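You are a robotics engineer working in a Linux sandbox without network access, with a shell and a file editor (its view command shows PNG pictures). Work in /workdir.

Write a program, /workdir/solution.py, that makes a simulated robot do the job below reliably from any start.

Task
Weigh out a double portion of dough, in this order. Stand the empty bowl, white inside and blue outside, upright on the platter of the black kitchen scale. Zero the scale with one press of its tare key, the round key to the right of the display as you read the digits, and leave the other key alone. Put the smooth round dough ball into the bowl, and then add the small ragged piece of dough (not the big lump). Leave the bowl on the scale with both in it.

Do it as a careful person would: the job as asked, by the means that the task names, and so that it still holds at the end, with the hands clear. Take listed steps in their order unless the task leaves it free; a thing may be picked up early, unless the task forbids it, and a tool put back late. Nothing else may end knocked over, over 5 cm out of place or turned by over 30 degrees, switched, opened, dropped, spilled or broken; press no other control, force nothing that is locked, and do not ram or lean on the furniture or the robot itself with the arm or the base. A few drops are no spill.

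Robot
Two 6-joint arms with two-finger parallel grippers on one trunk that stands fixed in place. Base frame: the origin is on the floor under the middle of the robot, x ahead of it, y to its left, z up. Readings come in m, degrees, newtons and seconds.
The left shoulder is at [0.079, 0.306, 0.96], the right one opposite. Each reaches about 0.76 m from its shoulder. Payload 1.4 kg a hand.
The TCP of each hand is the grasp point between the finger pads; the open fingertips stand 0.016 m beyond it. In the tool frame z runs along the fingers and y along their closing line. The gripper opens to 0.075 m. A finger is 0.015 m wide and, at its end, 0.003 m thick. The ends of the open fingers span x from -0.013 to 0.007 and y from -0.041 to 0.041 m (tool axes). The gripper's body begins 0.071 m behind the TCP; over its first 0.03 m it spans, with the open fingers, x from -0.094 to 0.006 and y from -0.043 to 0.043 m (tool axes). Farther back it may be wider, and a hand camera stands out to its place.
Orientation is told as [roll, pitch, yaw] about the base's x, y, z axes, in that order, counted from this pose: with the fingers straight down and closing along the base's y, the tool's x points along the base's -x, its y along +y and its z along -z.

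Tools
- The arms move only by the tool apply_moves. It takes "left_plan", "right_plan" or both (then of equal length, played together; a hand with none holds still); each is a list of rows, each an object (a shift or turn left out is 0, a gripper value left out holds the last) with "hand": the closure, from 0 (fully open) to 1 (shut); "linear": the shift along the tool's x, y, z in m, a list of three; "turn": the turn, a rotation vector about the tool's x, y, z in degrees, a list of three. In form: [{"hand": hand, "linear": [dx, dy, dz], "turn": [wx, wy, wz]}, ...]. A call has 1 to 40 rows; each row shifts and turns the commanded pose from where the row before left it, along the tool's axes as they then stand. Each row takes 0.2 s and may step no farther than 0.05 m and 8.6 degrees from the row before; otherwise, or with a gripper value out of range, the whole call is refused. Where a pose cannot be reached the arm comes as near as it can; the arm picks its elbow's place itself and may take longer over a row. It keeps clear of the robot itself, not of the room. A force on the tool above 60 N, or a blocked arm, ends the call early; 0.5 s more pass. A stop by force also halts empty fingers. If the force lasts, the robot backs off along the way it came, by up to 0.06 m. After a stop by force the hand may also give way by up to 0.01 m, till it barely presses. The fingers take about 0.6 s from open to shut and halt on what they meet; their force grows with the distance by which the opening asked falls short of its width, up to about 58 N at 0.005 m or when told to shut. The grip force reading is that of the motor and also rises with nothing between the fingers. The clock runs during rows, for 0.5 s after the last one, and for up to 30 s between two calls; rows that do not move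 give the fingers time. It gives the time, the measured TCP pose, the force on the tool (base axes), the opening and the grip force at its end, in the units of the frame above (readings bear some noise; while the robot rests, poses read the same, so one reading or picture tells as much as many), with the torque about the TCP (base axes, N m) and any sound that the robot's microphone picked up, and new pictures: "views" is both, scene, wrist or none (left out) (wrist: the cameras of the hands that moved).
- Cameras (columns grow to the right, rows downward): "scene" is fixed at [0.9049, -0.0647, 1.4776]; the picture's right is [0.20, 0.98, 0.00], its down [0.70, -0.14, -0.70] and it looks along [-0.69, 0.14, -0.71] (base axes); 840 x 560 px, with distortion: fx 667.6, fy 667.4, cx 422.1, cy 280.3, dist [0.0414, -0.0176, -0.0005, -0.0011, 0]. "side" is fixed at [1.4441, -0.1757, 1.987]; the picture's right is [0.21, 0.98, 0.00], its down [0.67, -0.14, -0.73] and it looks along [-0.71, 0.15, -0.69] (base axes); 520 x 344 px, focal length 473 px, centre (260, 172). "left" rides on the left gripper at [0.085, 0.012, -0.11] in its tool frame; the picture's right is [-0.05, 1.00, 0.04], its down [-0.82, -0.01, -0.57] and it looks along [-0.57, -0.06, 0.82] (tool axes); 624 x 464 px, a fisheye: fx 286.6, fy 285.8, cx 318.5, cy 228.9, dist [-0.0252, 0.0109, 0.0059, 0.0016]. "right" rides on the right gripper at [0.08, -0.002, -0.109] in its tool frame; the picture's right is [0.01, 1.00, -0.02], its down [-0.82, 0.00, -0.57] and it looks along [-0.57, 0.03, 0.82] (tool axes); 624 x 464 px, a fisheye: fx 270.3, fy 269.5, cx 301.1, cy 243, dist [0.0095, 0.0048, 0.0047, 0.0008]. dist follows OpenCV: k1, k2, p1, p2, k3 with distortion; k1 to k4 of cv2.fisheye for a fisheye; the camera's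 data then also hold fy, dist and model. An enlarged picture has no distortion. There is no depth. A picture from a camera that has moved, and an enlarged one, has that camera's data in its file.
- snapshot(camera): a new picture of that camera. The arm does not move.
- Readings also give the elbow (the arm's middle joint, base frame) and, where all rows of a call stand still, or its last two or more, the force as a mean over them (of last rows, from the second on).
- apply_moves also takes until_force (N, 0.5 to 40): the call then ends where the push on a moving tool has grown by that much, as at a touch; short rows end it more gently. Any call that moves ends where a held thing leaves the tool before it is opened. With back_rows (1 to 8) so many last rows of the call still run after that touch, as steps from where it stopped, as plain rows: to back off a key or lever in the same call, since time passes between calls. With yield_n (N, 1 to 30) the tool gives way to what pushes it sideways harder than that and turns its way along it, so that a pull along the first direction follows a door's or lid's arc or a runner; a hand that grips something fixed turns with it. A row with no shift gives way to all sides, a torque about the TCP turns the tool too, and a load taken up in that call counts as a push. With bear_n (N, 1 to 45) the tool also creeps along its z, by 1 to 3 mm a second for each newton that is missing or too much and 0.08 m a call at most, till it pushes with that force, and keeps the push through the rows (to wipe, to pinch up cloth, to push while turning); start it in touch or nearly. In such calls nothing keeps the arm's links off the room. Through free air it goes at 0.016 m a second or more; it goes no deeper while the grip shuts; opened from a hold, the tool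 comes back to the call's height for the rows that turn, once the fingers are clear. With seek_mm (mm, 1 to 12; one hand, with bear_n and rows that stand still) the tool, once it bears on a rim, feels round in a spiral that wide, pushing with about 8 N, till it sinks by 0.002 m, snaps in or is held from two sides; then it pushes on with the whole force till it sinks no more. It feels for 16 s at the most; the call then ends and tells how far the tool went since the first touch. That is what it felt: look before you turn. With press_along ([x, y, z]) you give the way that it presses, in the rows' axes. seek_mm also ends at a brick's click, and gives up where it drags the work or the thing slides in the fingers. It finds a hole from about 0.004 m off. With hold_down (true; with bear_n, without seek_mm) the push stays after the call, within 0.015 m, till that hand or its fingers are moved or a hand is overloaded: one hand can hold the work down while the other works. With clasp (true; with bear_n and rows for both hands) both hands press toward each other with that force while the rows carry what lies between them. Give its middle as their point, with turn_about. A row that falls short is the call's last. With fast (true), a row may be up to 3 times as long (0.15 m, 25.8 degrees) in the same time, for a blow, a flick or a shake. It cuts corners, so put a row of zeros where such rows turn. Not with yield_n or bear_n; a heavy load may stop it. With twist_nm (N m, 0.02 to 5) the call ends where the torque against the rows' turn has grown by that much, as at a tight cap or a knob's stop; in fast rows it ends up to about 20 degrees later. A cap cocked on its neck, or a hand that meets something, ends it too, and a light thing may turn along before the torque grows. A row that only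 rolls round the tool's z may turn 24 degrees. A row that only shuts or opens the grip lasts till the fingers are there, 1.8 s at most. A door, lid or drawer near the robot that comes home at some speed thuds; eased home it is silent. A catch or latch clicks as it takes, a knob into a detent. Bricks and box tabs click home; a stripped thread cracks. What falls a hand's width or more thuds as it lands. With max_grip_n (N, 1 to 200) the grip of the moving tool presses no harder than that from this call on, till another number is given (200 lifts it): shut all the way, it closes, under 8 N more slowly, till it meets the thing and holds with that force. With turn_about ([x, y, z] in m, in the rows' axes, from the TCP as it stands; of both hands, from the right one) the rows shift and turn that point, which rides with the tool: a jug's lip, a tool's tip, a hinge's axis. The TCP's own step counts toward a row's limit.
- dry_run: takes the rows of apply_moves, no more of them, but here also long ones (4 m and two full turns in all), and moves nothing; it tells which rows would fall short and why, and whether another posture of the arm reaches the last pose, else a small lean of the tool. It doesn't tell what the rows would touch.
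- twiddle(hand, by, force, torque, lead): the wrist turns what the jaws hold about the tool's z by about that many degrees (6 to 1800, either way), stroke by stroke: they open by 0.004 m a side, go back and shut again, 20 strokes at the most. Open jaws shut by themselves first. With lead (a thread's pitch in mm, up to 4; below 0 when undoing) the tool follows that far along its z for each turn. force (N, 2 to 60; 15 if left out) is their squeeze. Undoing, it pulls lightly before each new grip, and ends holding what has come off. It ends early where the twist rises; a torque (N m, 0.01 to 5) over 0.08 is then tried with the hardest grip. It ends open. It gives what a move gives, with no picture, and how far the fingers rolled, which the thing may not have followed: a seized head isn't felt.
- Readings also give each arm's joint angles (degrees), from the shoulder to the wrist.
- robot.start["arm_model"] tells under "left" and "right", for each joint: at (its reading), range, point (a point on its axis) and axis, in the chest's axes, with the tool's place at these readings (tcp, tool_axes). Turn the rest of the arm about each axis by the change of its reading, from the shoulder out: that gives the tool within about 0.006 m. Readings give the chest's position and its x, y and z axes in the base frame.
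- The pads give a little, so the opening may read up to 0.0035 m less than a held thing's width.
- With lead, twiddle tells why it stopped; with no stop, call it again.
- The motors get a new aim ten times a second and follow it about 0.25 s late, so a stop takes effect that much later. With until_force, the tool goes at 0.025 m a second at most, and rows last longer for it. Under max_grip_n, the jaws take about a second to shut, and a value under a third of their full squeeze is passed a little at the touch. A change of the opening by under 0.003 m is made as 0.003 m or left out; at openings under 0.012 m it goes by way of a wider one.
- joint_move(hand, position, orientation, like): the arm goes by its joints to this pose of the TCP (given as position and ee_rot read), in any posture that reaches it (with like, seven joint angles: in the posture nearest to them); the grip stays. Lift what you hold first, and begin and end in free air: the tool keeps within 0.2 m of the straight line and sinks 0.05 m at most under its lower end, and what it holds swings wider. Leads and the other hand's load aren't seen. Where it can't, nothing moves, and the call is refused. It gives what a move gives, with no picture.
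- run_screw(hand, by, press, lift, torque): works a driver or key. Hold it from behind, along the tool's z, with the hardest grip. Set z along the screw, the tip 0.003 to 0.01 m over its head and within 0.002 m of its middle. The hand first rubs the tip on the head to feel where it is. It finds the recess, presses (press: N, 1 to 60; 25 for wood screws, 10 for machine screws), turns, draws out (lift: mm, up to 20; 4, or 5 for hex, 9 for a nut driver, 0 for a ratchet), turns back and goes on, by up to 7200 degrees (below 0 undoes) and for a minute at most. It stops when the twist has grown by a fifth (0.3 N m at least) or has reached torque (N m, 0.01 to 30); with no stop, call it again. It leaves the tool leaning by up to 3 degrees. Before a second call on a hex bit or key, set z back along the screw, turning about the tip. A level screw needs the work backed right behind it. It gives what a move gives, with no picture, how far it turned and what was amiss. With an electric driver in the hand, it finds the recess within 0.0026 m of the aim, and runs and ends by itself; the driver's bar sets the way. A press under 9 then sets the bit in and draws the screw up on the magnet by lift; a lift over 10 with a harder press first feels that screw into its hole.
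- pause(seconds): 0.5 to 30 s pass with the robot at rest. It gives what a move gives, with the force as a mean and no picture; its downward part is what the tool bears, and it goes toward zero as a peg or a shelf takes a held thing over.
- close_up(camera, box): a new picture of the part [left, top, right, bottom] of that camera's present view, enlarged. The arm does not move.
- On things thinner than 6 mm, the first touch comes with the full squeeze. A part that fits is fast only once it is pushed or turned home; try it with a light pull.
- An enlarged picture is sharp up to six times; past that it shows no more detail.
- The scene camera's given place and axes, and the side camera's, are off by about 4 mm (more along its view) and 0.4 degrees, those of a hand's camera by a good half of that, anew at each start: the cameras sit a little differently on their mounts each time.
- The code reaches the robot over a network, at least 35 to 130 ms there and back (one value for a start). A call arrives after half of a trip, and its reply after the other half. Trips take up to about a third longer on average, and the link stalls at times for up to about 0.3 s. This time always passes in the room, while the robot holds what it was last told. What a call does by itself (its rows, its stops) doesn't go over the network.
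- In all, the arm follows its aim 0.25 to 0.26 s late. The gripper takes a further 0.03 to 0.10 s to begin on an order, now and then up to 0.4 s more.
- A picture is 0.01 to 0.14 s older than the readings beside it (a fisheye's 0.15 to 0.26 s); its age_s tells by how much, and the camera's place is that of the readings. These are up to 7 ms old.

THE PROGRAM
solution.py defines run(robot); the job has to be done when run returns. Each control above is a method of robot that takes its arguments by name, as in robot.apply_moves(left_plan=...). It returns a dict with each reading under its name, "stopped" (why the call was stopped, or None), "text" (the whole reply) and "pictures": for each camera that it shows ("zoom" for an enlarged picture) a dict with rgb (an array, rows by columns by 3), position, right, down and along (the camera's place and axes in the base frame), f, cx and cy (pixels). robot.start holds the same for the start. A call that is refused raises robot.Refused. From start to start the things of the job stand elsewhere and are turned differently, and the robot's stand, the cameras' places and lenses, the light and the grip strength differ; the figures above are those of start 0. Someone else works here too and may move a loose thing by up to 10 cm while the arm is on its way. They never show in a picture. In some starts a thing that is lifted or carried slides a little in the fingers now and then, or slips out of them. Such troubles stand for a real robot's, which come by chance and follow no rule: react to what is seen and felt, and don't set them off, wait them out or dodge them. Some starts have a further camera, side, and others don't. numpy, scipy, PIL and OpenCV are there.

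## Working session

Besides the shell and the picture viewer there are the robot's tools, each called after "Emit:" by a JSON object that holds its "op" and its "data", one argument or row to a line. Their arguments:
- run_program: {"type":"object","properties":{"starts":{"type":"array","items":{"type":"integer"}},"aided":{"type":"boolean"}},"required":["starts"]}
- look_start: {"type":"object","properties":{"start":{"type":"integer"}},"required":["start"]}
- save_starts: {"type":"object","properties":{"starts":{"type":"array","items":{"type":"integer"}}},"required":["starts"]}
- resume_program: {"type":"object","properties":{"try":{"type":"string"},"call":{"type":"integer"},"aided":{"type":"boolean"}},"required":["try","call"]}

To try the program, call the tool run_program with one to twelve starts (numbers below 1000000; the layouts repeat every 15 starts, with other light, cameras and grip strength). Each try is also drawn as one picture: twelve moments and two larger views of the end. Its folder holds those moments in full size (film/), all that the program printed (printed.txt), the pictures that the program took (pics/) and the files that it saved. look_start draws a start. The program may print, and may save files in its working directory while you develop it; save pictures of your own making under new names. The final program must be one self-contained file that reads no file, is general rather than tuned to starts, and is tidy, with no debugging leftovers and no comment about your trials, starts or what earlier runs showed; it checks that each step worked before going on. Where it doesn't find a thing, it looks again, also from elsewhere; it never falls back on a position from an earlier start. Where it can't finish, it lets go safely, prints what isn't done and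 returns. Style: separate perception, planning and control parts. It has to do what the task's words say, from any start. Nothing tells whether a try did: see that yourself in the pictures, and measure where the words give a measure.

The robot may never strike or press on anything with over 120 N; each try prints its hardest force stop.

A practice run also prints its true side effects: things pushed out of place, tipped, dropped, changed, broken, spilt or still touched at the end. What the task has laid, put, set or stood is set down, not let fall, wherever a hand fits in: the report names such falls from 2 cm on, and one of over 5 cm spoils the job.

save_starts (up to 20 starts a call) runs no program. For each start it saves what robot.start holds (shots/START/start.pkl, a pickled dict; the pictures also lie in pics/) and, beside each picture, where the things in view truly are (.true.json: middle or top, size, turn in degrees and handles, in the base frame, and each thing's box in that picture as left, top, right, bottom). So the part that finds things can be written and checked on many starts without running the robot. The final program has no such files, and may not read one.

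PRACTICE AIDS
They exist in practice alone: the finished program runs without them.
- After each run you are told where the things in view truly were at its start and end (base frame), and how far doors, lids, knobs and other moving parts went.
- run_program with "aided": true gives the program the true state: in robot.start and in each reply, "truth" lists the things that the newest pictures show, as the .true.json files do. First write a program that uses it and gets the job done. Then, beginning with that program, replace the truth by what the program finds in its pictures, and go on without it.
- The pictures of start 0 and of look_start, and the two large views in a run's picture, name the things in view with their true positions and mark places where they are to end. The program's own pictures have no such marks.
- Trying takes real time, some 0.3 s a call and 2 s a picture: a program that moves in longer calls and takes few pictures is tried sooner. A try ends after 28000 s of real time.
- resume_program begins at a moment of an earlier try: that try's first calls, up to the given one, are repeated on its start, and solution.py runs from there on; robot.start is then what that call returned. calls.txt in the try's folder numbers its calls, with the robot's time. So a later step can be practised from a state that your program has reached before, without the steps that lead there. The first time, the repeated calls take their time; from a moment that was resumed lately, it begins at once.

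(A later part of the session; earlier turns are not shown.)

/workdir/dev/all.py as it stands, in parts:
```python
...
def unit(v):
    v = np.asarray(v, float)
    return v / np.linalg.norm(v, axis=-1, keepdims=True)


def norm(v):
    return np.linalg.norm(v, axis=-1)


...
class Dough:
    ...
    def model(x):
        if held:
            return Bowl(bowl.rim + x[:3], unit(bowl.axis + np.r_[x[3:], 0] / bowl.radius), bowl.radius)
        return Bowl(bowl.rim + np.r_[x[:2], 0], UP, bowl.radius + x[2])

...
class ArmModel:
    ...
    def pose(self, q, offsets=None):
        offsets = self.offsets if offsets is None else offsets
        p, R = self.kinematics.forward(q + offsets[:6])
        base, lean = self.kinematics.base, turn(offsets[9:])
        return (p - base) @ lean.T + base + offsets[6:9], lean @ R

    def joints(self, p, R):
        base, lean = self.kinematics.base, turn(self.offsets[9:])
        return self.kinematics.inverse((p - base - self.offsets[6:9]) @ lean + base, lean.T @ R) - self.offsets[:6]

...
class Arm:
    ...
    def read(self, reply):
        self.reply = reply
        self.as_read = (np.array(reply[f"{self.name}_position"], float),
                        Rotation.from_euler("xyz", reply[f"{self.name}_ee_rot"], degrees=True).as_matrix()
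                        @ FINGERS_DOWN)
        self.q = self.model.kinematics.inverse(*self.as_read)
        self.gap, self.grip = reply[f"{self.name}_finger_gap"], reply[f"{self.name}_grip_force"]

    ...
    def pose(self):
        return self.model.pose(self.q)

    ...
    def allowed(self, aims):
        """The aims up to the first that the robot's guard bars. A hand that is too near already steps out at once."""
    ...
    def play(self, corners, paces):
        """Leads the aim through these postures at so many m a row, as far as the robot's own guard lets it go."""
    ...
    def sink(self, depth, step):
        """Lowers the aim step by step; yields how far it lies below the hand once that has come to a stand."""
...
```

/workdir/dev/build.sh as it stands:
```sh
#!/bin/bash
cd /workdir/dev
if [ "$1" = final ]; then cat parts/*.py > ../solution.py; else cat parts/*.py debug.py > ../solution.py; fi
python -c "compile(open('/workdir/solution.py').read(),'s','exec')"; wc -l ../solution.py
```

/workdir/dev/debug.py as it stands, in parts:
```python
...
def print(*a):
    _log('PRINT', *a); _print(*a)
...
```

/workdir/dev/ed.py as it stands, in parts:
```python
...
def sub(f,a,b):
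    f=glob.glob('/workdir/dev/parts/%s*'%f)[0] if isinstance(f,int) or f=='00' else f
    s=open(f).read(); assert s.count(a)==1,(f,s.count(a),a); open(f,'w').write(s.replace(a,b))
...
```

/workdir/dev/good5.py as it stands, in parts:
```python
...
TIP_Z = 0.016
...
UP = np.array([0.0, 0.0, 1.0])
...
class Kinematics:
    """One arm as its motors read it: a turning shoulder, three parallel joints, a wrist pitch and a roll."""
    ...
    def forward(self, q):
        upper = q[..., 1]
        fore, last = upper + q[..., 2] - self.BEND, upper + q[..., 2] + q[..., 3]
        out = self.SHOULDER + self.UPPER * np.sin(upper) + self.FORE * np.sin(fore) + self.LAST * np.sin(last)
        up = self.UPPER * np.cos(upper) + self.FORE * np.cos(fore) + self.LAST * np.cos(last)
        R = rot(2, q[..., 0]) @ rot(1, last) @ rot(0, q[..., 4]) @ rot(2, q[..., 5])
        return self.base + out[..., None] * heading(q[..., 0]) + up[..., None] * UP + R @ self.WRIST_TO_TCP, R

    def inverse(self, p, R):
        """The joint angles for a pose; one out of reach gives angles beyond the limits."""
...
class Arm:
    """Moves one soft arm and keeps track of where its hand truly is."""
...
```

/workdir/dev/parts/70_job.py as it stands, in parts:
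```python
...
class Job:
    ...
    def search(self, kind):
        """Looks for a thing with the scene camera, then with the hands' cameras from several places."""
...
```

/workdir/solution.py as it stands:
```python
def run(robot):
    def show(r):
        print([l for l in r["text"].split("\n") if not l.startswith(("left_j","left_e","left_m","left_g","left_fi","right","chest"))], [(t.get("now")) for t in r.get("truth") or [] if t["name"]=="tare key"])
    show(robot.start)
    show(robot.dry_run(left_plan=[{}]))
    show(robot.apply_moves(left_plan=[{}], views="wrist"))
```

Emit:
{"op": "resume_program", "data": {
  "try": "049_start122",
  "call": 77,
  "aided": true
}}

```text
start 122: the program ran to its end; ended at 98 s after 2 calls; force stops 0; side effects: scale tare is still touched; picture: runs/054_start122/film.png
truly, at the start (base frame, m): cereal bowl middle [0.583, -0.106, 0.759], turned 115.0 degrees; scale platter top [0.384, 0.07, 0.753], turned -147.0 degrees; tare key middle [0.288, 0.13, 0.746], slid to -0.0 (shut 0.0, open 0.002); dough ball middle [0.169, 0.208, 0.737]; torn dough piece middle [0.242, 0.276, 0.733]; power key middle [0.366, 0.182, 0.746], slid to -0.0 (shut 0.0, open 0.002); kitchen scale middle [0.367, 0.095, 0.739], turned -147.0 degrees; dough lump middle [0.397, 0.51, 0.751]; dough tray middle [0.425, 0.494, 0.733], turned 136.0 degrees
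truly, at the end (base frame, m): cereal bowl middle [0.38, 0.071, 0.787], turned 129.0 degrees; scale platter top [0.384, 0.07, 0.753], turned -147.0 degrees; tare key middle [0.288, 0.13, 0.745], slid to 0.0007 (shut 0.0, open 0.002); dough ball middle [0.169, 0.208, 0.737]; torn dough piece middle [0.242, 0.276, 0.733]; kitchen scale middle [0.367, 0.095, 0.739], turned -147.0 degrees; power key middle [0.366, 0.182, 0.746], slid to -0.0 (shut 0.0, open 0.002); dough tray middle [0.425, 0.494, 0.733], turned 136.0 degrees; dough lump middle [0.397, 0.51, 0.751]
truly, parts that move: tare key slides from 0 (shut) to 2 (open) mm: -0 at the start, -0 to 0.7 on the way, 0.7 at the end; power key slides from 0 (shut) to 2 (open) mm: -0 at the start, -0 to -0 on the way, -0 at the end
['time_s: 96.8', 'left_position: [0.2881, 0.1346, 0.7571]', 'left_force: [-2.2, 0.8, 4.0]', "left joints allow a turn about the tool's z of: [220.0, -30.0]"] [0.0005]
['every row is in reach'] [0.0007]
['time_s: 97.8', 'left_position: [0.288, 0.1344, 0.757]', 'left_force: [-0.5, 1.5, 2.7]', "left joints allow a turn about the tool's z of: [220.0, -30.0]"] [0.0007]
```

```bash
cd /workdir/runs; ls 052_start122/pics 054_start122/pics | grep png; python -c "
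from PIL import Image; import glob
W=Image.new('RGB',(624*2,464))
for i,k in enumerate(['054','052']):
    W.paste(Image.open(sorted(glob.glob(k+'_start122/pics/*left.png'))[-1]),(624*i,0))
W.save('/workdir/view/a.png')"
cd ../dev; sed -n '/^def read_display/,/^def tens_change/p' parts/*.py
grep -h -A1 "heard: click" ../runs/0[3-5]*/log.txt | grep sink | sed -e 's/.*\[\(.*\)\]$/\1/' | awk -F, '{print $3}' | sort -n | tr '\n' ' '
cat > /tmp/k.py <<'E'
import sys; sys.path.insert(0,'/workdir/dev')
from good5 import *
np.set_printoptions(suppress=True,precision=2)
k=Kinematics(1)
for q in ([-28,19,141,12,-2,-87],[-46,11,152,1,-1,30]):
    q=np.radians(q); p,R=k.forward(q+1e-5*np.eye(7,6)); t=p+R@[0,0,TIP_Z]; J=((t[:6]-t[6])/1e-5).T
    C=J@np.diag(1/Arm.STIFFNESS)@J.T
    print('force per 10mm down',np.linalg.solve(C,[0,0,-.01]),'aim per 10 N mm',C@[0,0,-10]*1e3, np.degrees(J.T@[0,0,-10]/Arm.STIFFNESS), np.degrees(k.inverse(p[6]-.01*UP,R[6])-q))
E
python /tmp/k.py
```

```text
098_left.png
096_left.png
def read_display(view, scale):
    """The lit strokes as an upright picture with values from 0 to 1, or None where they aren't plainly seen."""
    right, back = np.meshgrid(np.arange(-0.033, 0.033, DISPLAY_STEP), np.arange(0.011, -0.011, -DISPLAY_STEP))
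    rgb, seen = view.sample(scale.display + np.stack([right, back, np.zeros_like(right)], -1) @ rot(2, scale.angle).T)
    strokes = cv2.morphologyEx(blur(rgb.mean(-1), 0.8), cv2.MORPH_TOPHAT, disc(8))
    lit = np.percentile(strokes, 98)
    return np.minimum(strokes / lit, 1) if seen.mean() > 0.95 and lit > 25 else None


def shows_one_digit(reading):
    columns = np.sort(reading[5:-5], 0)[-5]
    return np.ptp(np.flatnonzero(columns > 0.55 * columns.max())) * DISPLAY_STEP < 0.037


def tens_change(first, second):
 1.5  1.7  1.9  2.0  2.2  2.3  2.4  2.5  2.8  2.8  2.8  2.9  3.0  3.0  3.2  3.2  3.3  3.3  3.3  3.3  3.4  3.4  3.5  3.5  3.5  3.6  3.6  3.6  3.6  3.7  3.7  3.7  3.8  3.8  3.8  3.8  3.9  3.9  3.9  3.9  4.1  4.1  4.1  4.1  4.1  4.1  4.1  4.1  4.2  4.2  4.3  4.3  4.4  4.4  4.5  4.5  4.5  4.6  4.6  4.6  4.6  4.8  4.9  4.9  4.9  4.9  4.9  4.9  5.0  5.0  5.0  5.2  5.2  5.2  5.3  5.5  5.5  5.6  5.7  5.7  5.8  6.2  6.3  6.4  6.5  6.6  6.6  6.7  6.8  6.8  6.9  6.9  7.0  7.1  7.1  8.4  8.7  9.3  9.8  11.5  12.7  13.4  13.5  13.6  14.1 force per 10mm down [  2.79  -3.97 -14.04] aim per 10 N mm [-20.18  16.28 -15.73] [ 0.    2.13  1.42  1.28 -1.52  0.43] [ 0.    2.31  0.38 -2.69 -0.    0.  ]
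force per 10mm down [  6.08  -2.79 -22.03] aim per 10 N mm [-18.74  14.42 -11.53] [ 0.    1.75  1.33  1.29  0.99 -0.48] [ 0.    2.86  0.49 -3.35 -0.    0.  ]
```

View /workdir/view/a.png

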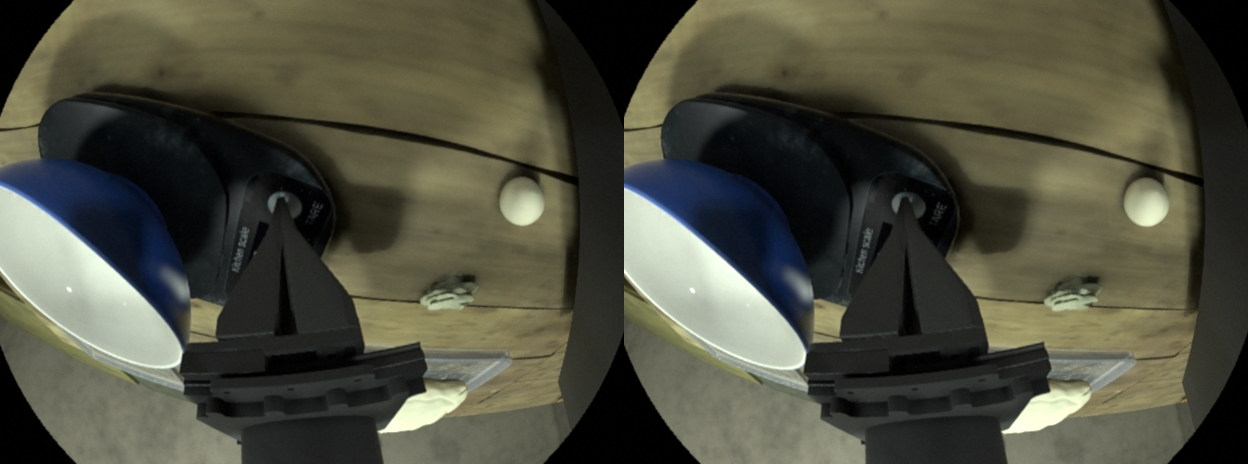

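Emit:
{"op": "resume_program", "data": {
  "try": "049_start126",
  "call": 85,
  "aided": true
}}

```text
start 126: the program ran to its end; ended at 98 s after 2 calls; force stops 0; side effects: scale tare is still touched; picture: runs/055_start126/film.png
truly, at the start (base frame, m): cereal bowl middle [0.522, -0.174, 0.752], turned 125.0 degrees; scale platter top [0.351, 0.112, 0.745], turned -130.0 degrees; tare key middle [0.242, 0.143, 0.739], slid to -0.0 (shut 0.0, open 0.002); dough ball middle [0.156, 0.272, 0.73]; torn dough piece middle [0.238, 0.328, 0.725]; power key middle [0.302, 0.215, 0.739], slid to -0.0 (shut 0.0, open 0.002); kitchen scale middle [0.328, 0.132, 0.732], turned -130.0 degrees
truly, at the end (base frame, m): cereal bowl middle [0.353, 0.113, 0.779], turned 170.0 degrees; scale platter top [0.352, 0.112, 0.745], turned -130.0 degrees; tare key middle [0.242, 0.142, 0.739], slid to -0.0 (shut 0.0, open 0.002); dough ball middle [0.156, 0.272, 0.73]; torn dough piece middle [0.238, 0.328, 0.725]; power key middle [0.302, 0.214, 0.739], slid to -0.0 (shut 0.0, open 0.002); kitchen scale middle [0.329, 0.131, 0.732], turned -130.0 degrees; dough tray middle [0.45, 0.517, 0.726], turned 127.0 degrees; dough lump middle [0.425, 0.537, 0.744]
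truly, parts that move: tare key slides from 0 (shut) to 2 (open) mm: -0 at the start, -0 to -0 on the way, -0 at the end; power key slides from 0 (shut) to 2 (open) mm: -0 at the start, -0 to -0 on the way, -0 at the end
['time_s: 97.3', 'left_position: [0.2384, 0.1511, 0.7533]', 'left_force: [-0.8, -0.2, 7.9]', "left joints allow a turn about the tool's z of: [20.0, -10.0]"] [-0.0]
['every row is in reach'] [-0.0]
['time_s: 98.2', 'left_position: [0.2384, 0.1512, 0.7532]', 'left_force: [-1.5, -0.2, 8.2]', "left joints allow a turn about the tool's z of: [20.0, -10.0]"] [-0.0]
```

```bash
cd /workdir/runs; python -c "
from PIL import Image; import glob
im=Image.open(sorted(glob.glob('055_start126/pics/*left.png'))[-1])
W=Image.new('RGB',(624+600,600)); W.paste(im,(0,0)); W.paste(im.crop((255,165,375,285)).resize((600,600),Image.BICUBIC),(624,0))
W.save('/workdir/view/a.png')"
python - <<'E'
import glob,re
rows=[]
for f in sorted(glob.glob('/workdir/runs/0[3-5]*/log.txt')):
    L=open(f).read().split('\n'); plan=None; n=0
    for i,l in enumerate(L):
        if 'plan press the key' in l: plan=re.search(r'ypr (\[.*?\])',l)[1]; n=0
        if ' sink ' in l: n+=1
        if 'heard: click' in l and ' sink ' in L[i+1]:
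            F=eval(re.search(r'(\[[^\[]*\])$',L[i+1])[1]); rows.append((F[2],f.split('/')[-2],plan,n,F))
for r in sorted(rows)[::-1][:16]+sorted(rows)[:70:5]: print(r[1:])
E
```

```text
('039_start84', '[-137  -15    4]', 11, [-3.4, 3.8, 14.1])
('039_start91', '[52  7 -5]', 12, [-1.8, 4.4, 13.6])
('036_start66', '[-103  -20    3]', 5, [-1.9, 1.2, 13.5])
('050_start126', '[-80 -16  10]', 6, [-4.1, 4.0, 13.4])
('040_start3011', '[50  7 -4]', 5, [-1.2, 0.7, 12.7])
('031_start49', '[-108    0    9]', 7, [-3.7, 2.9, 11.5])
('030_start28', '[-99   0   7]', 6, [-0.8, 0.2, 9.8])
('039_start92', '[55  0 -9]', 5, [-1.7, 2.0, 9.3])
('039_start89', '[79  1 -2]', 4, [-0.4, 1.8, 8.7])
('040_start3003', '[65  9 -7]', 4, [-0.6, 1.7, 8.4])
('045_start4027', '[-83 -15  14]', 4, [-2.9, 0.5, 7.1])
('040_start3008', '[-128   -1    6]', 4, [-2.1, 0.2, 7.1])
('034_start61', '[52  7 -3]', 5, [-0.5, 1.8, 7.0])
('039_start85', '[49  4 -3]', 6, [-1.1, 0.9, 6.9])
('030_start39', '[-138  -16    5]', 7, [-1.5, 2.2, 6.9])
('040_start3012', '[-109  -15    5]', 3, [-1.7, 1.3, 6.8])
('042_start4015', '[53  7 -4]', 2, [-0.4, 1.7, 1.5])
('045_start4019', '[77 14 -2]', 2, [-0.4, 1.2, 2.3])
('040_start3006', '[-103  -14    2]', 4, [-1.0, -0.2, 2.8])
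('039_start93', '[58  7 -9]', 3, [-0.2, 0.2, 3.2])
('034_start58', '[-119   -1    5]', 3, [-1.3, 0.0, 3.4])
('030_start25', '[17  9 -7]', 3, [0.7, 1.3, 3.6])
('039_start82', '[-114   -8    4]', 4, [-1.1, 0.0, 3.7])
('042_start4010', '[-109  -13    4]', 3, [-1.5, -0.2, 3.8])
('031_start53', '[-112    0    9]', 2, [-1.1, -0.9, 4.1])
('039_start88', '[-118   -1    5]', 3, [-1.6, -0.3, 4.1])
('031_start54', '[20 10 -6]', 4, [-0.7, 1.3, 4.3])
('031_start43', '[-99   0  13]', 2, [-1.5, 0.8, 4.5])
('039_start87', '[65  0 -7]', 2, [-0.7, 0.4, 4.6])
('037_start76', '[56 10  0]', 4, [-1.1, 3.0, 4.9])
```

View /workdir/view/a.png

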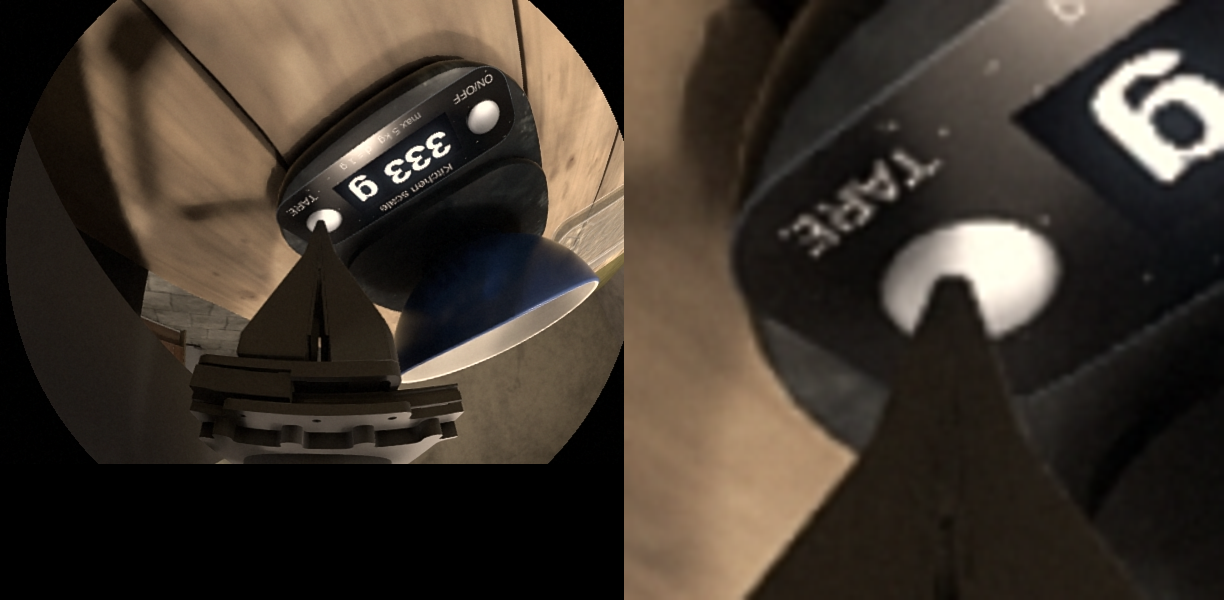

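```bash
cd /workdir/dev; cat ed.py; python - <<'E'
from ed import sub
sub(60,'''            before = self.pose[0][2]
            self.play([aim + way * sunk / 0.01], [0.005])
''','''            before, astray = self.pose[0][2], (self.pose[0] - p) * [1, 1, 0]
            aim = aim + way * step / 0.01
            if norm(astray) > 0.0025:  # pressing down, the soft arm also pushes aside
                held_back = aim + self.model.joints(p - astray * min(1, 2 * step / norm(astray)), R) - start
                aim = held_back if self.allowed([held_back]) else aim
            self.play([aim], [0.005])
''')
sub(70,'''        below_key = arm.pose[0][2] - KEY_HOVER - KEY_TRAVEL - 0.009
        for pressed in arm.sink(0.05, 0.002):
            if self.clicked or pressed > 0.03 or arm.pose[0][2] < below_key:
                break
''','''        bottom = arm.pose[0] - (KEY_HOVER + KEY_TRAVEL) * UP
        for pressed in arm.sink(0.05, 0.002):
            off = arm.pose[0] - bottom
            if self.clicked or pressed > 0.03 or off[2] < -0.009 or norm(off[:2]) > 0.02:
                break
''')
E
./build.sh; cat >> ../solution.py <<'E'
_rd = Arm.read
def _deaf(s, reply):
    reply = dict(reply); reply['text'] = reply['text'].replace('click', ''); _rd(s, reply)
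Arm.read = _deaf
E
```

```text
import glob
def sub(f,a,b):
    f=glob.glob('/workdir/dev/parts/%s*'%f)[0] if isinstance(f,int) or f=='00' else f
    s=open(f).read(); assert s.count(a)==1,(f,s.count(a),a); open(f,'w').write(s.replace(a,b))
def cut(f,a,b,new):
    f=glob.glob('/workdir/dev/parts/%s*'%f)[0] if isinstance(f,int) or f=='00' else f
    s=open(f).read(); i=s.index(a); j=s.index(b,i+1) if b else len(s); open(f,'w').write(s[:i]+new+s[j:])
1929 ../solution.py
```

Emit:
{"op": "run_program", "data": {
  "starts": [122,126,119,91],
  "aided": true
}}

```text
start 122: the program ran to its end; ended at 234 s after 195 calls; force stops 0; side effects: none; picture: runs/056_start122/film.png
truly, at the start (base frame, m): cereal bowl middle [0.583, -0.106, 0.759], turned 115.0 degrees; scale platter top [0.384, 0.07, 0.753], turned -147.0 degrees; tare key middle [0.288, 0.13, 0.746], slid to -0.0 (shut 0.0, open 0.002); dough ball middle [0.169, 0.208, 0.737]; torn dough piece middle [0.242, 0.276, 0.733]; power key middle [0.366, 0.182, 0.746], slid to -0.0 (shut 0.0, open 0.002); kitchen scale middle [0.367, 0.095, 0.739], turned -147.0 degrees; dough lump middle [0.397, 0.51, 0.751]; dough tray middle [0.425, 0.494, 0.733], turned 136.0 degrees
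truly, at the end (base frame, m): cereal bowl middle [0.388, 0.06, 0.787], turned 125.0 degrees; scale platter top [0.393, 0.06, 0.753], turned -147.0 degrees; tare key middle [0.297, 0.12, 0.746], slid to -0.0 (shut 0.0, open 0.002); dough ball middle [0.396, 0.06, 0.774]; torn dough piece middle [0.369, 0.035, 0.774]; dough lump middle [0.397, 0.51, 0.751]; dough tray middle [0.425, 0.494, 0.733], turned 136.0 degrees; power key middle [0.375, 0.172, 0.746], slid to -0.0 (shut 0.0, open 0.002); kitchen scale middle [0.376, 0.085, 0.739], turned -147.0 degrees
truly, parts that move: tare key slides from 0 (shut) to 2 (open) mm: -0 at the start, -0 to 1.5 on the way, -0 at the end; power key slides from 0 (shut) to 2 (open) mm: -0 at the start, -0 to -0 on the way, -0 at the end
Done: the bowl stands on the zeroed scale with both portions of dough in it.

start 126: the program ran to its end; ended at 248 s after 238 calls; force stops 0; side effects: none; picture: runs/056_start126/film.png
truly, at the start (base frame, m): cereal bowl middle [0.522, -0.174, 0.752], turned 125.0 degrees; scale platter top [0.351, 0.112, 0.745], turned -130.0 degrees; tare key middle [0.242, 0.143, 0.739], slid to -0.0 (shut 0.0, open 0.002); dough ball middle [0.156, 0.272, 0.73]; torn dough piece middle [0.238, 0.328, 0.725]; power key middle [0.302, 0.215, 0.739], slid to -0.0 (shut 0.0, open 0.002); kitchen scale middle [0.328, 0.132, 0.732], turned -130.0 degrees
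truly, at the end (base frame, m): cereal bowl middle [0.369, 0.104, 0.779], turned 170.0 degrees; scale platter top [0.366, 0.105, 0.745], turned -128.0 degrees; tare key middle [0.256, 0.133, 0.739], slid to -0.0 (shut 0.0, open 0.002); dough ball middle [0.369, 0.097, 0.767]; torn dough piece middle [0.395, 0.113, 0.766]; power key middle [0.314, 0.206, 0.739], slid to -0.0 (shut 0.0, open 0.002); dough lump middle [0.425, 0.537, 0.744]; dough tray middle [0.45, 0.517, 0.726], turned 127.0 degrees; kitchen scale middle [0.343, 0.124, 0.732], turned -128.0 degrees
truly, parts that move: tare key slides from 0 (shut) to 2 (open) mm: -0 at the start, -0 to 1.5 on the way, -0 at the end; power key slides from 0 (shut) to 2 (open) mm: -0 at the start, -0 to -0 on the way, -0 at the end
Done: the bowl stands on the zeroed scale with both portions of dough in it.

start 119: the program ran to its end; ended at 251 s after 223 calls; force stops 1, the hardest at 64 N; side effects: none; picture: runs/056_start119/film.png
truly, at the start (base frame, m): cereal bowl middle [0.435, -0.041, 0.747], turned -70.0 degrees; scale platter top [0.33, 0.13, 0.74], turned -154.0 degrees; tare key middle [0.243, 0.203, 0.734], slid to -0.0 (shut 0.0, open 0.002); dough ball middle [0.136, 0.281, 0.725]; torn dough piece middle [0.215, 0.342, 0.72]; power key middle [0.328, 0.244, 0.734], slid to -0.0 (shut 0.0, open 0.002); kitchen scale middle [0.317, 0.157, 0.727], turned -154.0 degrees; dough lump middle [0.39, 0.561, 0.739]; dough tray middle [0.416, 0.542, 0.721], turned 130.0 degrees
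truly, at the end (base frame, m): cereal bowl middle [0.334, 0.129, 0.774], turned -14.0 degrees; scale platter top [0.331, 0.128, 0.74], turned -154.0 degrees; tare key middle [0.244, 0.201, 0.734], slid to -0.0 (shut 0.0, open 0.002); dough ball middle [0.333, 0.119, 0.76]; torn dough piece middle [0.361, 0.122, 0.761]; power key middle [0.328, 0.242, 0.734], slid to -0.0 (shut 0.0, open 0.002); dough lump middle [0.39, 0.561, 0.739]; dough tray middle [0.416, 0.542, 0.721], turned 130.0 degrees; kitchen scale middle [0.318, 0.155, 0.727], turned -154.0 degrees
truly, parts that move: tare key slides from 0 (shut) to 2 (open) mm: -0 at the start, -0 to 1.5 on the way, -0 at the end; power key slides from 0 (shut) to 2 (open) mm: -0 at the start, -0 to -0 on the way, -0 at the end
Trouble: stopped in row 1 (left hand): the force on the tool passed its limit at 64 N (the readings are from after the stop); the commanded pose is now the measured one.
Done: the bowl stands on the zeroed scale with both portions of dough in it.

start 91: the program ran to its end; ended at 223 s after 203 calls; force stops 0; side effects: none; picture: runs/056_start91/film.png
truly, at the start (base frame, m): cereal bowl middle [0.281, -0.326, 0.75], turned 104.0 degrees; scale platter top [0.293, -0.077, 0.744], turned 169.0 degrees; tare key middle [0.267, 0.034, 0.737], slid to -0.0 (shut 0.0, open 0.002); dough ball middle [0.279, 0.186, 0.729]; torn dough piece middle [0.377, 0.168, 0.724]; power key middle [0.359, 0.015, 0.737], slid to -0.0 (shut 0.0, open 0.002); kitchen scale middle [0.299, -0.047, 0.73], turned 169.0 degrees; ball tray middle [0.589, -0.326, 0.725], turned 84.0 degrees
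truly, at the end (base frame, m): cereal bowl middle [0.293, -0.082, 0.778], turned 128.0 degrees; scale platter top [0.293, -0.077, 0.744], turned 169.0 degrees; tare key middle [0.267, 0.034, 0.737], slid to -0.0 (shut 0.0, open 0.002); dough ball middle [0.299, -0.086, 0.764]; torn dough piece middle [0.268, -0.088, 0.765]; ball tray middle [0.589, -0.326, 0.725], turned 84.0 degrees; kitchen scale middle [0.299, -0.048, 0.73], turned 169.0 degrees; power key middle [0.359, 0.015, 0.737], slid to -0.0 (shut 0.0, open 0.002)
truly, parts that move: tare key slides from 0 (shut) to 2 (open) mm: -0 at the start, -0 to 1.5 on the way, -0 at the end; power key slides from 0 (shut) to 2 (open) mm: -0 at the start, -0 to -0 on the way, -0 at the end
Done: the bowl stands on the zeroed scale with both portions of dough in it.
```

```bash
cd /workdir/runs; for s in 122 126 119 91; do awk '/== press_key/{f=1} /== readings/{if(f)exit} f' 056_start$s/log.txt | grep "sink\|TEXT\|moved\|DRY\| key t" | awk '/ key tare/{k=$NF; next} {print $0, k}' | cut -c1-120; echo; done
```

```text
 95.5 #75 sink 0.0 [286.8 137.5 763. ] [1.1, 0.3, 2.4] 
 96.5 #77 sink 0.0 [286.7 137.4 761.5] [-0.1, -1.4, 2.2] 
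 97.4 #79    TEXT ["left joints allow a turn about the tool's z of: [220.0, -30.0]", 'heard: click'] 0.0014
 97.4 #79 sink 0.0 [286.6 137.1 759.9] [-0.5, 0.4, 3.4] 0.0014
 98.3 #81 sink 3.5 [286.8 137.4 759.8] [-2.0, 1.3, 4.9] 0.0015
 99.3 #83 sink 5.4 [286.6 137.1 759.7] [-1.7, 2.1, 8.6] 0.0015
100.2 #85 sink 7.3 [286.7 137.2 759.7] [-2.2, 2.3, 11.1] 0.0015
101.2 #87 sink 9.2 [286.7 137.2 759.6] [-3.6, 3.3, 13.7] 0.0015
102.1 #89 sink 11.0 [286.5 136.4 759.3] [-3.1, 4.3, 17.5] 0.0015
103.0 #91 sink 13.0 [287.5 135.9 759.4] [-2.4, 3.7, 19.1] 0.0015
104.0 #93 sink 14.9 [288.1 135.1 759.2] [-3.6, 5.9, 21.7] 0.0015
105.1 #96 sink 16.9 [288.8 133.9 759.3] [-1.8, 3.7, 23.7] 0.0015
106.1 #99 sink 18.8 [288.7 134.2 759.2] [-2.5, 4.3, 23.6] 0.0015
107.2 #102 sink 20.8 [288.6 134.5 759.1] [-2.9, 4.3, 25.2] 0.0015
108.2 #105 sink 22.7 [288.4 134.8 759. ] [-3.2, 3.8, 24.9] 0.0015
109.3 #108 sink 24.5 [288.  135.1 758.9] [-4.0, 5.5, 26.0] 0.0015
110.3 #111 sink 26.4 [287.9 135.4 758.8] [-4.1, 5.4, 26.0] 0.0015
111.4 #114 sink 28.0 [287.6 135.6 758.3] [-4.9, 5.7, 27.1] 0.0015
112.3 #116 sink 0.0 [287.  136.1 757.4] [-4.7, 5.4, 27.9] 0.0015
113.3 #118    truth moved cereal bowl [0.389, 0.064, 0.787] 0 0.0015
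113.3 #118    truth moved tare key [0.296, 0.121, 0.744] None 0.0015
113.3 #118    truth moved power key [0.374, 0.173, 0.746] None 0.0015
113.3 #118    truth moved kitchen scale [0.375, 0.086, 0.739] 0 0.0015
113.3 #118 sink 31.8 [292.4 131.2 758.2] [-4.4, 3.4, 20.3] 0.0015

 93.0 #76 sink 0.0 [233.2 145.4 759.9] [-1.2, 0.0, 2.8] 
 93.8 #78 sink 0.0 [233.1 145.3 758.7] [0.0, 0.0, 1.1] 
 94.7 #80 sink 0.0 [233.4 145.4 757.2] [0.0, -0.8, 2.3] 
 95.5 #82 sink 0.0 [233.6 145.  755.3] [0.6, -1.0, 2.5] 
 96.3 #84 sink 1.7 [233.8 144.9 754.8] [-1.4, 0.1, 4.8] 
 97.1 #86 sink 3.2 [234.9 144.1 754.4] [-2.1, 0.3, 10.3] 
 98.0 #88 sink 4.6 [236.6 142.8 753.8] [-2.9, 0.3, 12.4] 0.0003
 98.8 #91    truth moved cereal bowl [0.361, 0.108, 0.779] 0 0.0003
 98.8 #91    truth moved tare key [0.248, 0.138, 0.738] None 0.0003
 98.8 #91    truth moved power key [0.307, 0.211, 0.739] None 0.0004
 98.8 #91    truth moved kitchen scale [0.335, 0.128, 0.732] 0 0.0004
 98.8 #91    TEXT ["left joints allow a turn about the tool's z of: [20.0, -10.0]", 'heard: click'] 0.0004
 98.8 #91 sink 6.7 [239.5 140.3 753.9] [-1.2, 0.9, 11.5] 0.0004
 99.7 #94 sink 0.0 [239.6 140.7 752.8] [-0.3, -0.7, 12.4] 0.0012
100.6 #97 sink 9.3 [239.2 140.6 752.4] [-0.8, 0.1, 12.3] 0.0015
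101.5 #100 sink 11.5 [238.9 141.1 752.7] [0.0, -0.3, 12.4] 0.0014
102.4 #103 sink 13.4 [238.8 140.3 752.6] [1.0, 0.9, 11.8] 0.0013
103.3 #106 sink 15.0 [238.5 140.7 752.2] [-1.4, 1.0, 16.3] 0.0015
104.2 #109 sink 17.0 [238.6 141.  752.2] [-1.0, 0.7, 13.9] 0.0014
104.2 #110    DRY left hand would fall short: row 1 (row 1: the arm would meet the robot's body; short by 0.005 m and 0.
105.1 #112 sink 19.0 [238.9 141.4 752.1] [-1.7, 0.6, 16.4] 0.0014
105.1 #113    DRY left hand would fall short: row 1 (row 1: the arm would meet the robot's body; short by 0.004 m and 0.
106.0 #115    truth moved cereal bowl [0.364, 0.106, 0.779] 0 0.0014
106.0 #115    truth moved kitchen scale [0.338, 0.126, 0.732] 0 0.0015
106.0 #115 sink 20.8 [241.3 140.2 752. ] [-2.5, 0.8, 17.8] 0.0015
106.0 #116    DRY left hand would fall short: row 1 (row 1: the arm would meet the robot's body; short by 0.004 m and 0.
106.8 #118    truth moved cereal bowl [0.367, 0.105, 0.779] 0 0.0015
106.8 #118    truth moved tare key [0.254, 0.134, 0.737] None 0.0015
106.8 #118    truth moved power key [0.312, 0.207, 0.739] None 0.0015
106.8 #118    truth moved kitchen scale [0.341, 0.125, 0.732] 0 0.0015
106.8 #118 sink 22.8 [243.6 138.8 752. ] [-2.3, 1.6, 18.2] 0.0015
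106.8 #119    DRY left hand would fall short: row 1 (row 1: the arm would meet the robot's body; short by 0.004 m and 0.
107.7 #121 sink 24.4 [244.6 137.9 751.6] [-4.1, 1.9, 19.1] 0.0015
107.7 #122    DRY left hand would fall short: row 1 (row 1: the arm would meet the robot's body; short by 0.005 m and 0.
108.6 #124 sink 26.4 [244.5 137.7 751.6] [-2.4, 2.7, 20.1] 0.0015
108.6 #125    DRY left hand would fall short: row 1 (row 1: the arm would meet the robot's body; short by 0.004 m and 0.
109.5 #127 sink 28.4 [244.5 137.7 751.6] [-2.7, 2.3, 19.5] 0.0015
109.5 #128    DRY left hand would fall short: row 1 (row 1: the arm would meet the robot's body; short by 0.004 m and 0.
110.5 #130 sink 30.4 [244.5 137.7 751.6] [-2.7, 1.4, 19.9] 0.0015

 82.6 #77 sink 0.0 [239.9 202.5 753.7] [1.7, -0.7, 1.0] 
 83.4 #79 sink 0.0 [240.  203.3 751.6] [-0.9, -1.4, 3.4] 
 84.2 #81    TEXT ["left joints allow a turn about the tool's z of: [30.0, -20.0]", 'heard: click'] 0.0011
 84.2 #81 sink 0.0 [239.7 202.8 750.6] [-0.7, 1.1, 4.4] 0.0011
 85.0 #83 sink 3.0 [239.4 202.4 749.8] [-1.3, 1.1, 9.1] 0.0015
 85.8 #85 sink 4.8 [239.5 202.6 749.5] [-1.9, 3.0, 14.4] 0.0015
 86.7 #87 sink 6.7 [239.5 202.5 749.5] [-2.3, 3.5, 17.4] 0.0015
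 87.5 #89 sink 8.6 [239.5 202.5 749.4] [-4.4, 4.9, 22.2] 0.0015
 88.3 #91 sink 10.3 [239.4 202.6 749.1] [-4.1, 8.0, 27.2] 0.0015
 89.1 #93 sink 11.6 [238.8 202.8 748.3] [-4.1, 7.4, 29.2] 0.0015
 89.9 #95 sink 0.0 [237.6 203.  747.2] [-3.4, 9.6, 32.4] 0.0015
 90.8 #98 sink 13.7 [237.8 203.5 746.5] [-5.5, 11.2, 37.4] 0.0015
 91.7 #101 sink 15.5 [238.1 203.2 746.2] [-6.1, 15.2, 44.2] 0.0015
 92.5 #104 sink 17.7 [238.4 202.9 746.4] [-5.9, 15.7, 47.5] 0.0015
 93.4 #107 sink 19.3 [239.  202.1 746. ] [-6.7, 17.4, 52.0] 0.0015
 94.5 #109    TEXT ["left joints allow a turn about the tool's z of: [50.0, -20.0]", 'stops so far: 1, the hardest at 64

 83.2 #75 sink 0.0 [261.6  32.3 763.9] [-0.7, 2.2, 1.8] 
 84.1 #77 sink 0.0 [262.   32.2 762.6] [-0.3, 1.5, 1.6] 
 84.9 #79 sink 1.2 [263.   31.3 761.9] [-0.1, 0.0, 1.6] 
 85.7 #81 sink 0.0 [262.6  31.1 759.6] [0.7, 1.0, 2.2] 
 86.6 #83 sink 0.0 [263.   30.6 758.7] [0.3, -0.1, 2.4] 
 87.4 #85 sink 3.8 [263.1  30.7 758.5] [0.6, 0.8, 4.5] 
 88.3 #87 sink 5.5 [262.9  30.5 758.2] [-1.5, 3.2, 7.6] 
 89.2 #89 sink 7.5 [262.9  30.8 758.2] [-0.3, 2.6, 8.1] 
 90.0 #91 sink 9.3 [262.9  30.8 758. ] [-1.6, 3.0, 9.7] 
 90.8 #93 sink 11.0 [262.8  30.8 757.7] [-1.5, 3.1, 10.9] 0.0002
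 91.7 #95 sink 12.9 [262.7  30.6 757.6] [-1.2, 3.0, 12.1] 0.0004
 92.5 #97    TEXT ["left joints allow a turn about the tool's z of: [220.0, -20.0]", 'heard: click'] 0.0009
 92.5 #97 sink 0.0 [263.   30.6 756.7] [-2.4, 4.9, 14.5] 0.0009
 93.3 #99 sink 16.0 [263.1  30.7 756.7] [-0.1, 4.5, 15.3] 0.0009
 94.2 #101 sink 17.6 [263.   30.7 756.3] [-0.7, 4.2, 15.9] 0.0012
 95.0 #103 sink 19.3 [262.9  30.9 756. ] [-1.2, 5.1, 18.1] 0.0014
 95.8 #105 sink 21.1 [262.9  30.9 755.8] [-1.0, 5.3, 19.1] 0.0015
 96.7 #107 sink 22.8 [262.8  30.8 755.6] [-2.8, 6.4, 21.6] 0.0015
 97.5 #109 sink 24.7 [262.8  30.8 755.5] [-1.5, 8.0, 22.3] 0.0015
 98.3 #111 sink 26.6 [263.2  31.2 755.4] [-1.5, 8.5, 24.7] 0.0015
 99.2 #113 sink 28.5 [263.2  31.2 755.3] [-2.1, 8.8, 24.6] 0.0015
100.0 #115 sink 30.4 [263.2  31.2 755.2] [-2.3, 10.1, 27.5] 0.0015
```

```bash
cd /workdir/dev; python - <<'E'
from ed import sub
sub(60,'''self.model.joints(p - astray * min(1, 2 * step / norm(astray)), R) - start''','''self.model.joints(p - step * unit(astray), R) - start''')
sub(60,'''        self.gap, self.grip = reply[f"{self.name}_finger_gap"], reply[f"{self.name}_grip_force"]
''','''        self.gap, self.grip = reply[f"{self.name}_finger_gap"], reply[f"{self.name}_grip_force"]
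        self.push = reply[f"{self.name}_force"][2]
''')
sub('00','''KEY_HOVER, KEY_TRAVEL = 0.006, 0.002
''','''KEY_HOVER, KEY_TRAVEL, KEY_N, STIFF_KEY_N = 0.006, 0.002, 20, 42
''')
sub(70,'''        self.handled.add("key")
        bottom = arm.pose[0] - (KEY_HOVER + KEY_TRAVEL) * UP
        for pressed in arm.sink(0.05, 0.002):
            off = arm.pose[0] - bottom
            if self.clicked or pressed > 0.03 or off[2] < -0.009 or norm(off[:2]) > 0.02:
                break
''','''        bottom = arm.pose[0] - (KEY_HOVER + KEY_TRAVEL) * UP
        hardest = arm.push + (STIFF_KEY_N if "key" in self.handled else KEY_N)
        self.handled.add("key")
        for _ in arm.sink(0.05, 0.002):
            off = arm.pose[0] - bottom
            if self.clicked or arm.push > hardest or off[2] < -0.009 or norm(off[:2]) > 0.02:
                break
''')
E
awk 'length>120' parts/*.py; ./build.sh; cat >> ../solution.py <<'E'
_rd = Arm.read
def _deaf(s, reply):
    reply = dict(reply); reply['text'] = reply['text'].replace('click', ''); _rd(s, reply)
Arm.read = _deaf
E
grep -h -B1 -m1 " sink " /dev/null; python - <<'E'
import glob,re
z=[]
for f in sorted(glob.glob('/workdir/runs/0[3-5]*/log.txt')):
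    L=open(f).read().split('\n'); on=False
    for i,l in enumerate(L):
        if '== press_key' in l: on=True
        if on and ' arrived ' in l: F=eval(re.search(r'F (\[.*?\])',l)[1])
        if on and ' sink ' in l: z.append(F[2]); on=False
print(sorted(z))
E
```

```text
1931 ../solution.py
[-3.7, -3.5, -2.9, -2.8, -2.7, -2.4, -2.0, -1.9, -1.7, -1.5, -1.5, -1.4, -1.4, -1.2, -1.2, -0.8, -0.6, -0.6, -0.4, -0.2, -0.2, -0.1, -0.1, 0.3, 0.4, 0.5, 0.5, 0.7, 0.7, 0.7, 0.9, 0.9, 1.0, 1.0, 1.0, 1.0, 1.1, 1.1, 1.1, 1.1, 1.1, 1.2, 1.2, 1.2, 1.2, 1.3, 1.4, 1.4, 1.4, 1.4, 1.5, 1.5, 1.5, 1.5, 1.5, 1.6, 1.6, 1.6, 1.7, 1.7, 1.7, 1.8, 1.8, 1.8, 1.8, 1.9, 1.9, 2.0, 2.0, 2.0, 2.0, 2.0, 2.0, 2.1, 2.1, 2.1, 2.2, 2.2, 2.2, 2.2, 2.2, 2.3, 2.3, 2.3, 2.3, 2.3, 2.4, 2.4, 2.4, 2.4, 2.5, 2.5, 2.6, 2.6, 2.6, 2.6, 2.7, 2.7, 2.7, 2.7, 2.8, 2.9, 2.9, 3.0, 3.1, 3.2, 3.4, 3.5, 3.8]
```

Emit:
{"op": "run_program", "data": {
  "starts": [122,126,119,91],
  "aided": true
}}

```text
start 122: the program ran to its end; ended at 244 s after 195 calls; force stops 0; side effects: none; picture: runs/057_start122/film.png
truly, at the start (base frame, m): cereal bowl middle [0.583, -0.106, 0.759], turned 115.0 degrees; scale platter top [0.384, 0.07, 0.753], turned -147.0 degrees; tare key middle [0.288, 0.13, 0.746], slid to -0.0 (shut 0.0, open 0.002); dough ball middle [0.169, 0.208, 0.737]; torn dough piece middle [0.242, 0.276, 0.733]; power key middle [0.366, 0.182, 0.746], slid to -0.0 (shut 0.0, open 0.002); kitchen scale middle [0.367, 0.095, 0.739], turned -147.0 degrees; dough lump middle [0.397, 0.51, 0.751]; dough tray middle [0.425, 0.494, 0.733], turned 136.0 degrees
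truly, at the end (base frame, m): cereal bowl middle [0.386, 0.064, 0.787], turned 122.0 degrees; scale platter top [0.391, 0.061, 0.753], turned -146.0 degrees; tare key middle [0.294, 0.121, 0.746], slid to -0.0 (shut 0.0, open 0.002); dough ball middle [0.395, 0.058, 0.772]; torn dough piece middle [0.364, 0.068, 0.772]; dough lump middle [0.397, 0.51, 0.751]; dough tray middle [0.425, 0.494, 0.733], turned 136.0 degrees; power key middle [0.373, 0.173, 0.746], slid to -0.0 (shut 0.0, open 0.002); kitchen scale middle [0.374, 0.086, 0.739], turned -146.0 degrees
truly, parts that move: tare key slides from 0 (shut) to 2 (open) mm: -0 at the start, -0 to 1.5 on the way, -0 at the end; power key slides from 0 (shut) to 2 (open) mm: -0 at the start, -0 to -0 on the way, -0 at the end
Done: the bowl stands on the zeroed scale with both portions of dough in it.

start 126: the program ran to its end; ended at 232 s after 200 calls; force stops 0; side effects: none; picture: runs/057_start126/film.png
truly, at the start (base frame, m): cereal bowl middle [0.522, -0.174, 0.752], turned 125.0 degrees; scale platter top [0.351, 0.112, 0.745], turned -130.0 degrees; tare key middle [0.242, 0.143, 0.739], slid to -0.0 (shut 0.0, open 0.002); dough ball middle [0.156, 0.272, 0.73]; torn dough piece middle [0.238, 0.328, 0.725]; power key middle [0.302, 0.215, 0.739], slid to -0.0 (shut 0.0, open 0.002); kitchen scale middle [0.328, 0.132, 0.732], turned -130.0 degrees
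truly, at the end (base frame, m): cereal bowl middle [0.371, 0.104, 0.779], turned 172.0 degrees; scale platter top [0.371, 0.104, 0.745], turned -128.0 degrees; tare key middle [0.26, 0.13, 0.739], slid to -0.0 (shut 0.0, open 0.002); dough ball middle [0.372, 0.096, 0.766]; torn dough piece middle [0.4, 0.108, 0.767]; power key middle [0.318, 0.204, 0.739], slid to -0.0 (shut 0.0, open 0.002); dough lump middle [0.425, 0.537, 0.744]; dough tray middle [0.45, 0.517, 0.726], turned 127.0 degrees; kitchen scale middle [0.347, 0.122, 0.732], turned -128.0 degrees
truly, parts that move: tare key slides from 0 (shut) to 2 (open) mm: -0 at the start, -0 to 1.5 on the way, -0 at the end; power key slides from 0 (shut) to 2 (open) mm: -0 at the start, -0 to -0 on the way, -0 at the end
Done: the bowl stands on the zeroed scale with both portions of dough in it.

start 119: the program ran to its end; ended at 262 s after 220 calls; force stops 0; side effects: none; picture: runs/057_start119/film.png
truly, at the start (base frame, m): cereal bowl middle [0.435, -0.041, 0.747], turned -70.0 degrees; scale platter top [0.33, 0.13, 0.74], turned -154.0 degrees; tare key middle [0.243, 0.203, 0.734], slid to -0.0 (shut 0.0, open 0.002); dough ball middle [0.136, 0.281, 0.725]; torn dough piece middle [0.215, 0.342, 0.72]; power key middle [0.328, 0.244, 0.734], slid to -0.0 (shut 0.0, open 0.002); kitchen scale middle [0.317, 0.157, 0.727], turned -154.0 degrees; dough lump middle [0.39, 0.561, 0.739]; dough tray middle [0.416, 0.542, 0.721], turned 130.0 degrees
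truly, at the end (base frame, m): cereal bowl middle [0.334, 0.128, 0.774], turned -81.0 degrees; scale platter top [0.334, 0.124, 0.74], turned -152.0 degrees; tare key middle [0.245, 0.193, 0.734], slid to -0.0 (shut 0.0, open 0.002); dough ball middle [0.345, 0.129, 0.761]; torn dough piece middle [0.334, 0.099, 0.762]; power key middle [0.328, 0.237, 0.734], slid to -0.0 (shut 0.0, open 0.002); dough lump middle [0.39, 0.561, 0.739]; dough tray middle [0.416, 0.542, 0.721], turned 130.0 degrees; kitchen scale middle [0.32, 0.15, 0.727], turned -152.0 degrees
truly, parts that move: tare key slides from 0 (shut) to 2 (open) mm: -0 at the start, -0 to 1.5 on the way, -0 at the end; power key slides from 0 (shut) to 2 (open) mm: -0 at the start, -0 to -0 on the way, -0 at the end
Done: the bowl stands on the zeroed scale with both portions of dough in it.

start 91: the program ran to its end; ended at 230 s after 200 calls; force stops 0; side effects: none; picture: runs/057_start91/film.png
truly, at the start (base frame, m): cereal bowl middle [0.281, -0.326, 0.75], turned 104.0 degrees; scale platter top [0.293, -0.077, 0.744], turned 169.0 degrees; tare key middle [0.267, 0.034, 0.737], slid to -0.0 (shut 0.0, open 0.002); dough ball middle [0.279, 0.186, 0.729]; torn dough piece middle [0.377, 0.168, 0.724]; power key middle [0.359, 0.015, 0.737], slid to -0.0 (shut 0.0, open 0.002); kitchen scale middle [0.299, -0.047, 0.73], turned 169.0 degrees; ball tray middle [0.589, -0.326, 0.725], turned 84.0 degrees
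truly, at the end (base frame, m): cereal bowl middle [0.293, -0.075, 0.778], turned 166.0 degrees; scale platter top [0.293, -0.077, 0.744], turned 169.0 degrees; tare key middle [0.267, 0.034, 0.737], slid to -0.0 (shut 0.0, open 0.002); dough ball middle [0.3, -0.086, 0.765]; torn dough piece middle [0.318, -0.069, 0.763]; ball tray middle [0.589, -0.326, 0.725], turned 84.0 degrees; kitchen scale middle [0.299, -0.048, 0.73], turned 169.0 degrees; power key middle [0.359, 0.015, 0.737], slid to -0.0 (shut 0.0, open 0.002)
truly, parts that move: tare key slides from 0 (shut) to 2 (open) mm: -0 at the start, -0 to 1.5 on the way, -0 at the end; power key slides from 0 (shut) to 2 (open) mm: -0 at the start, -0 to -0 on the way, -0 at the end
Done: the bowl stands on the zeroed scale with both portions of dough in it.
```

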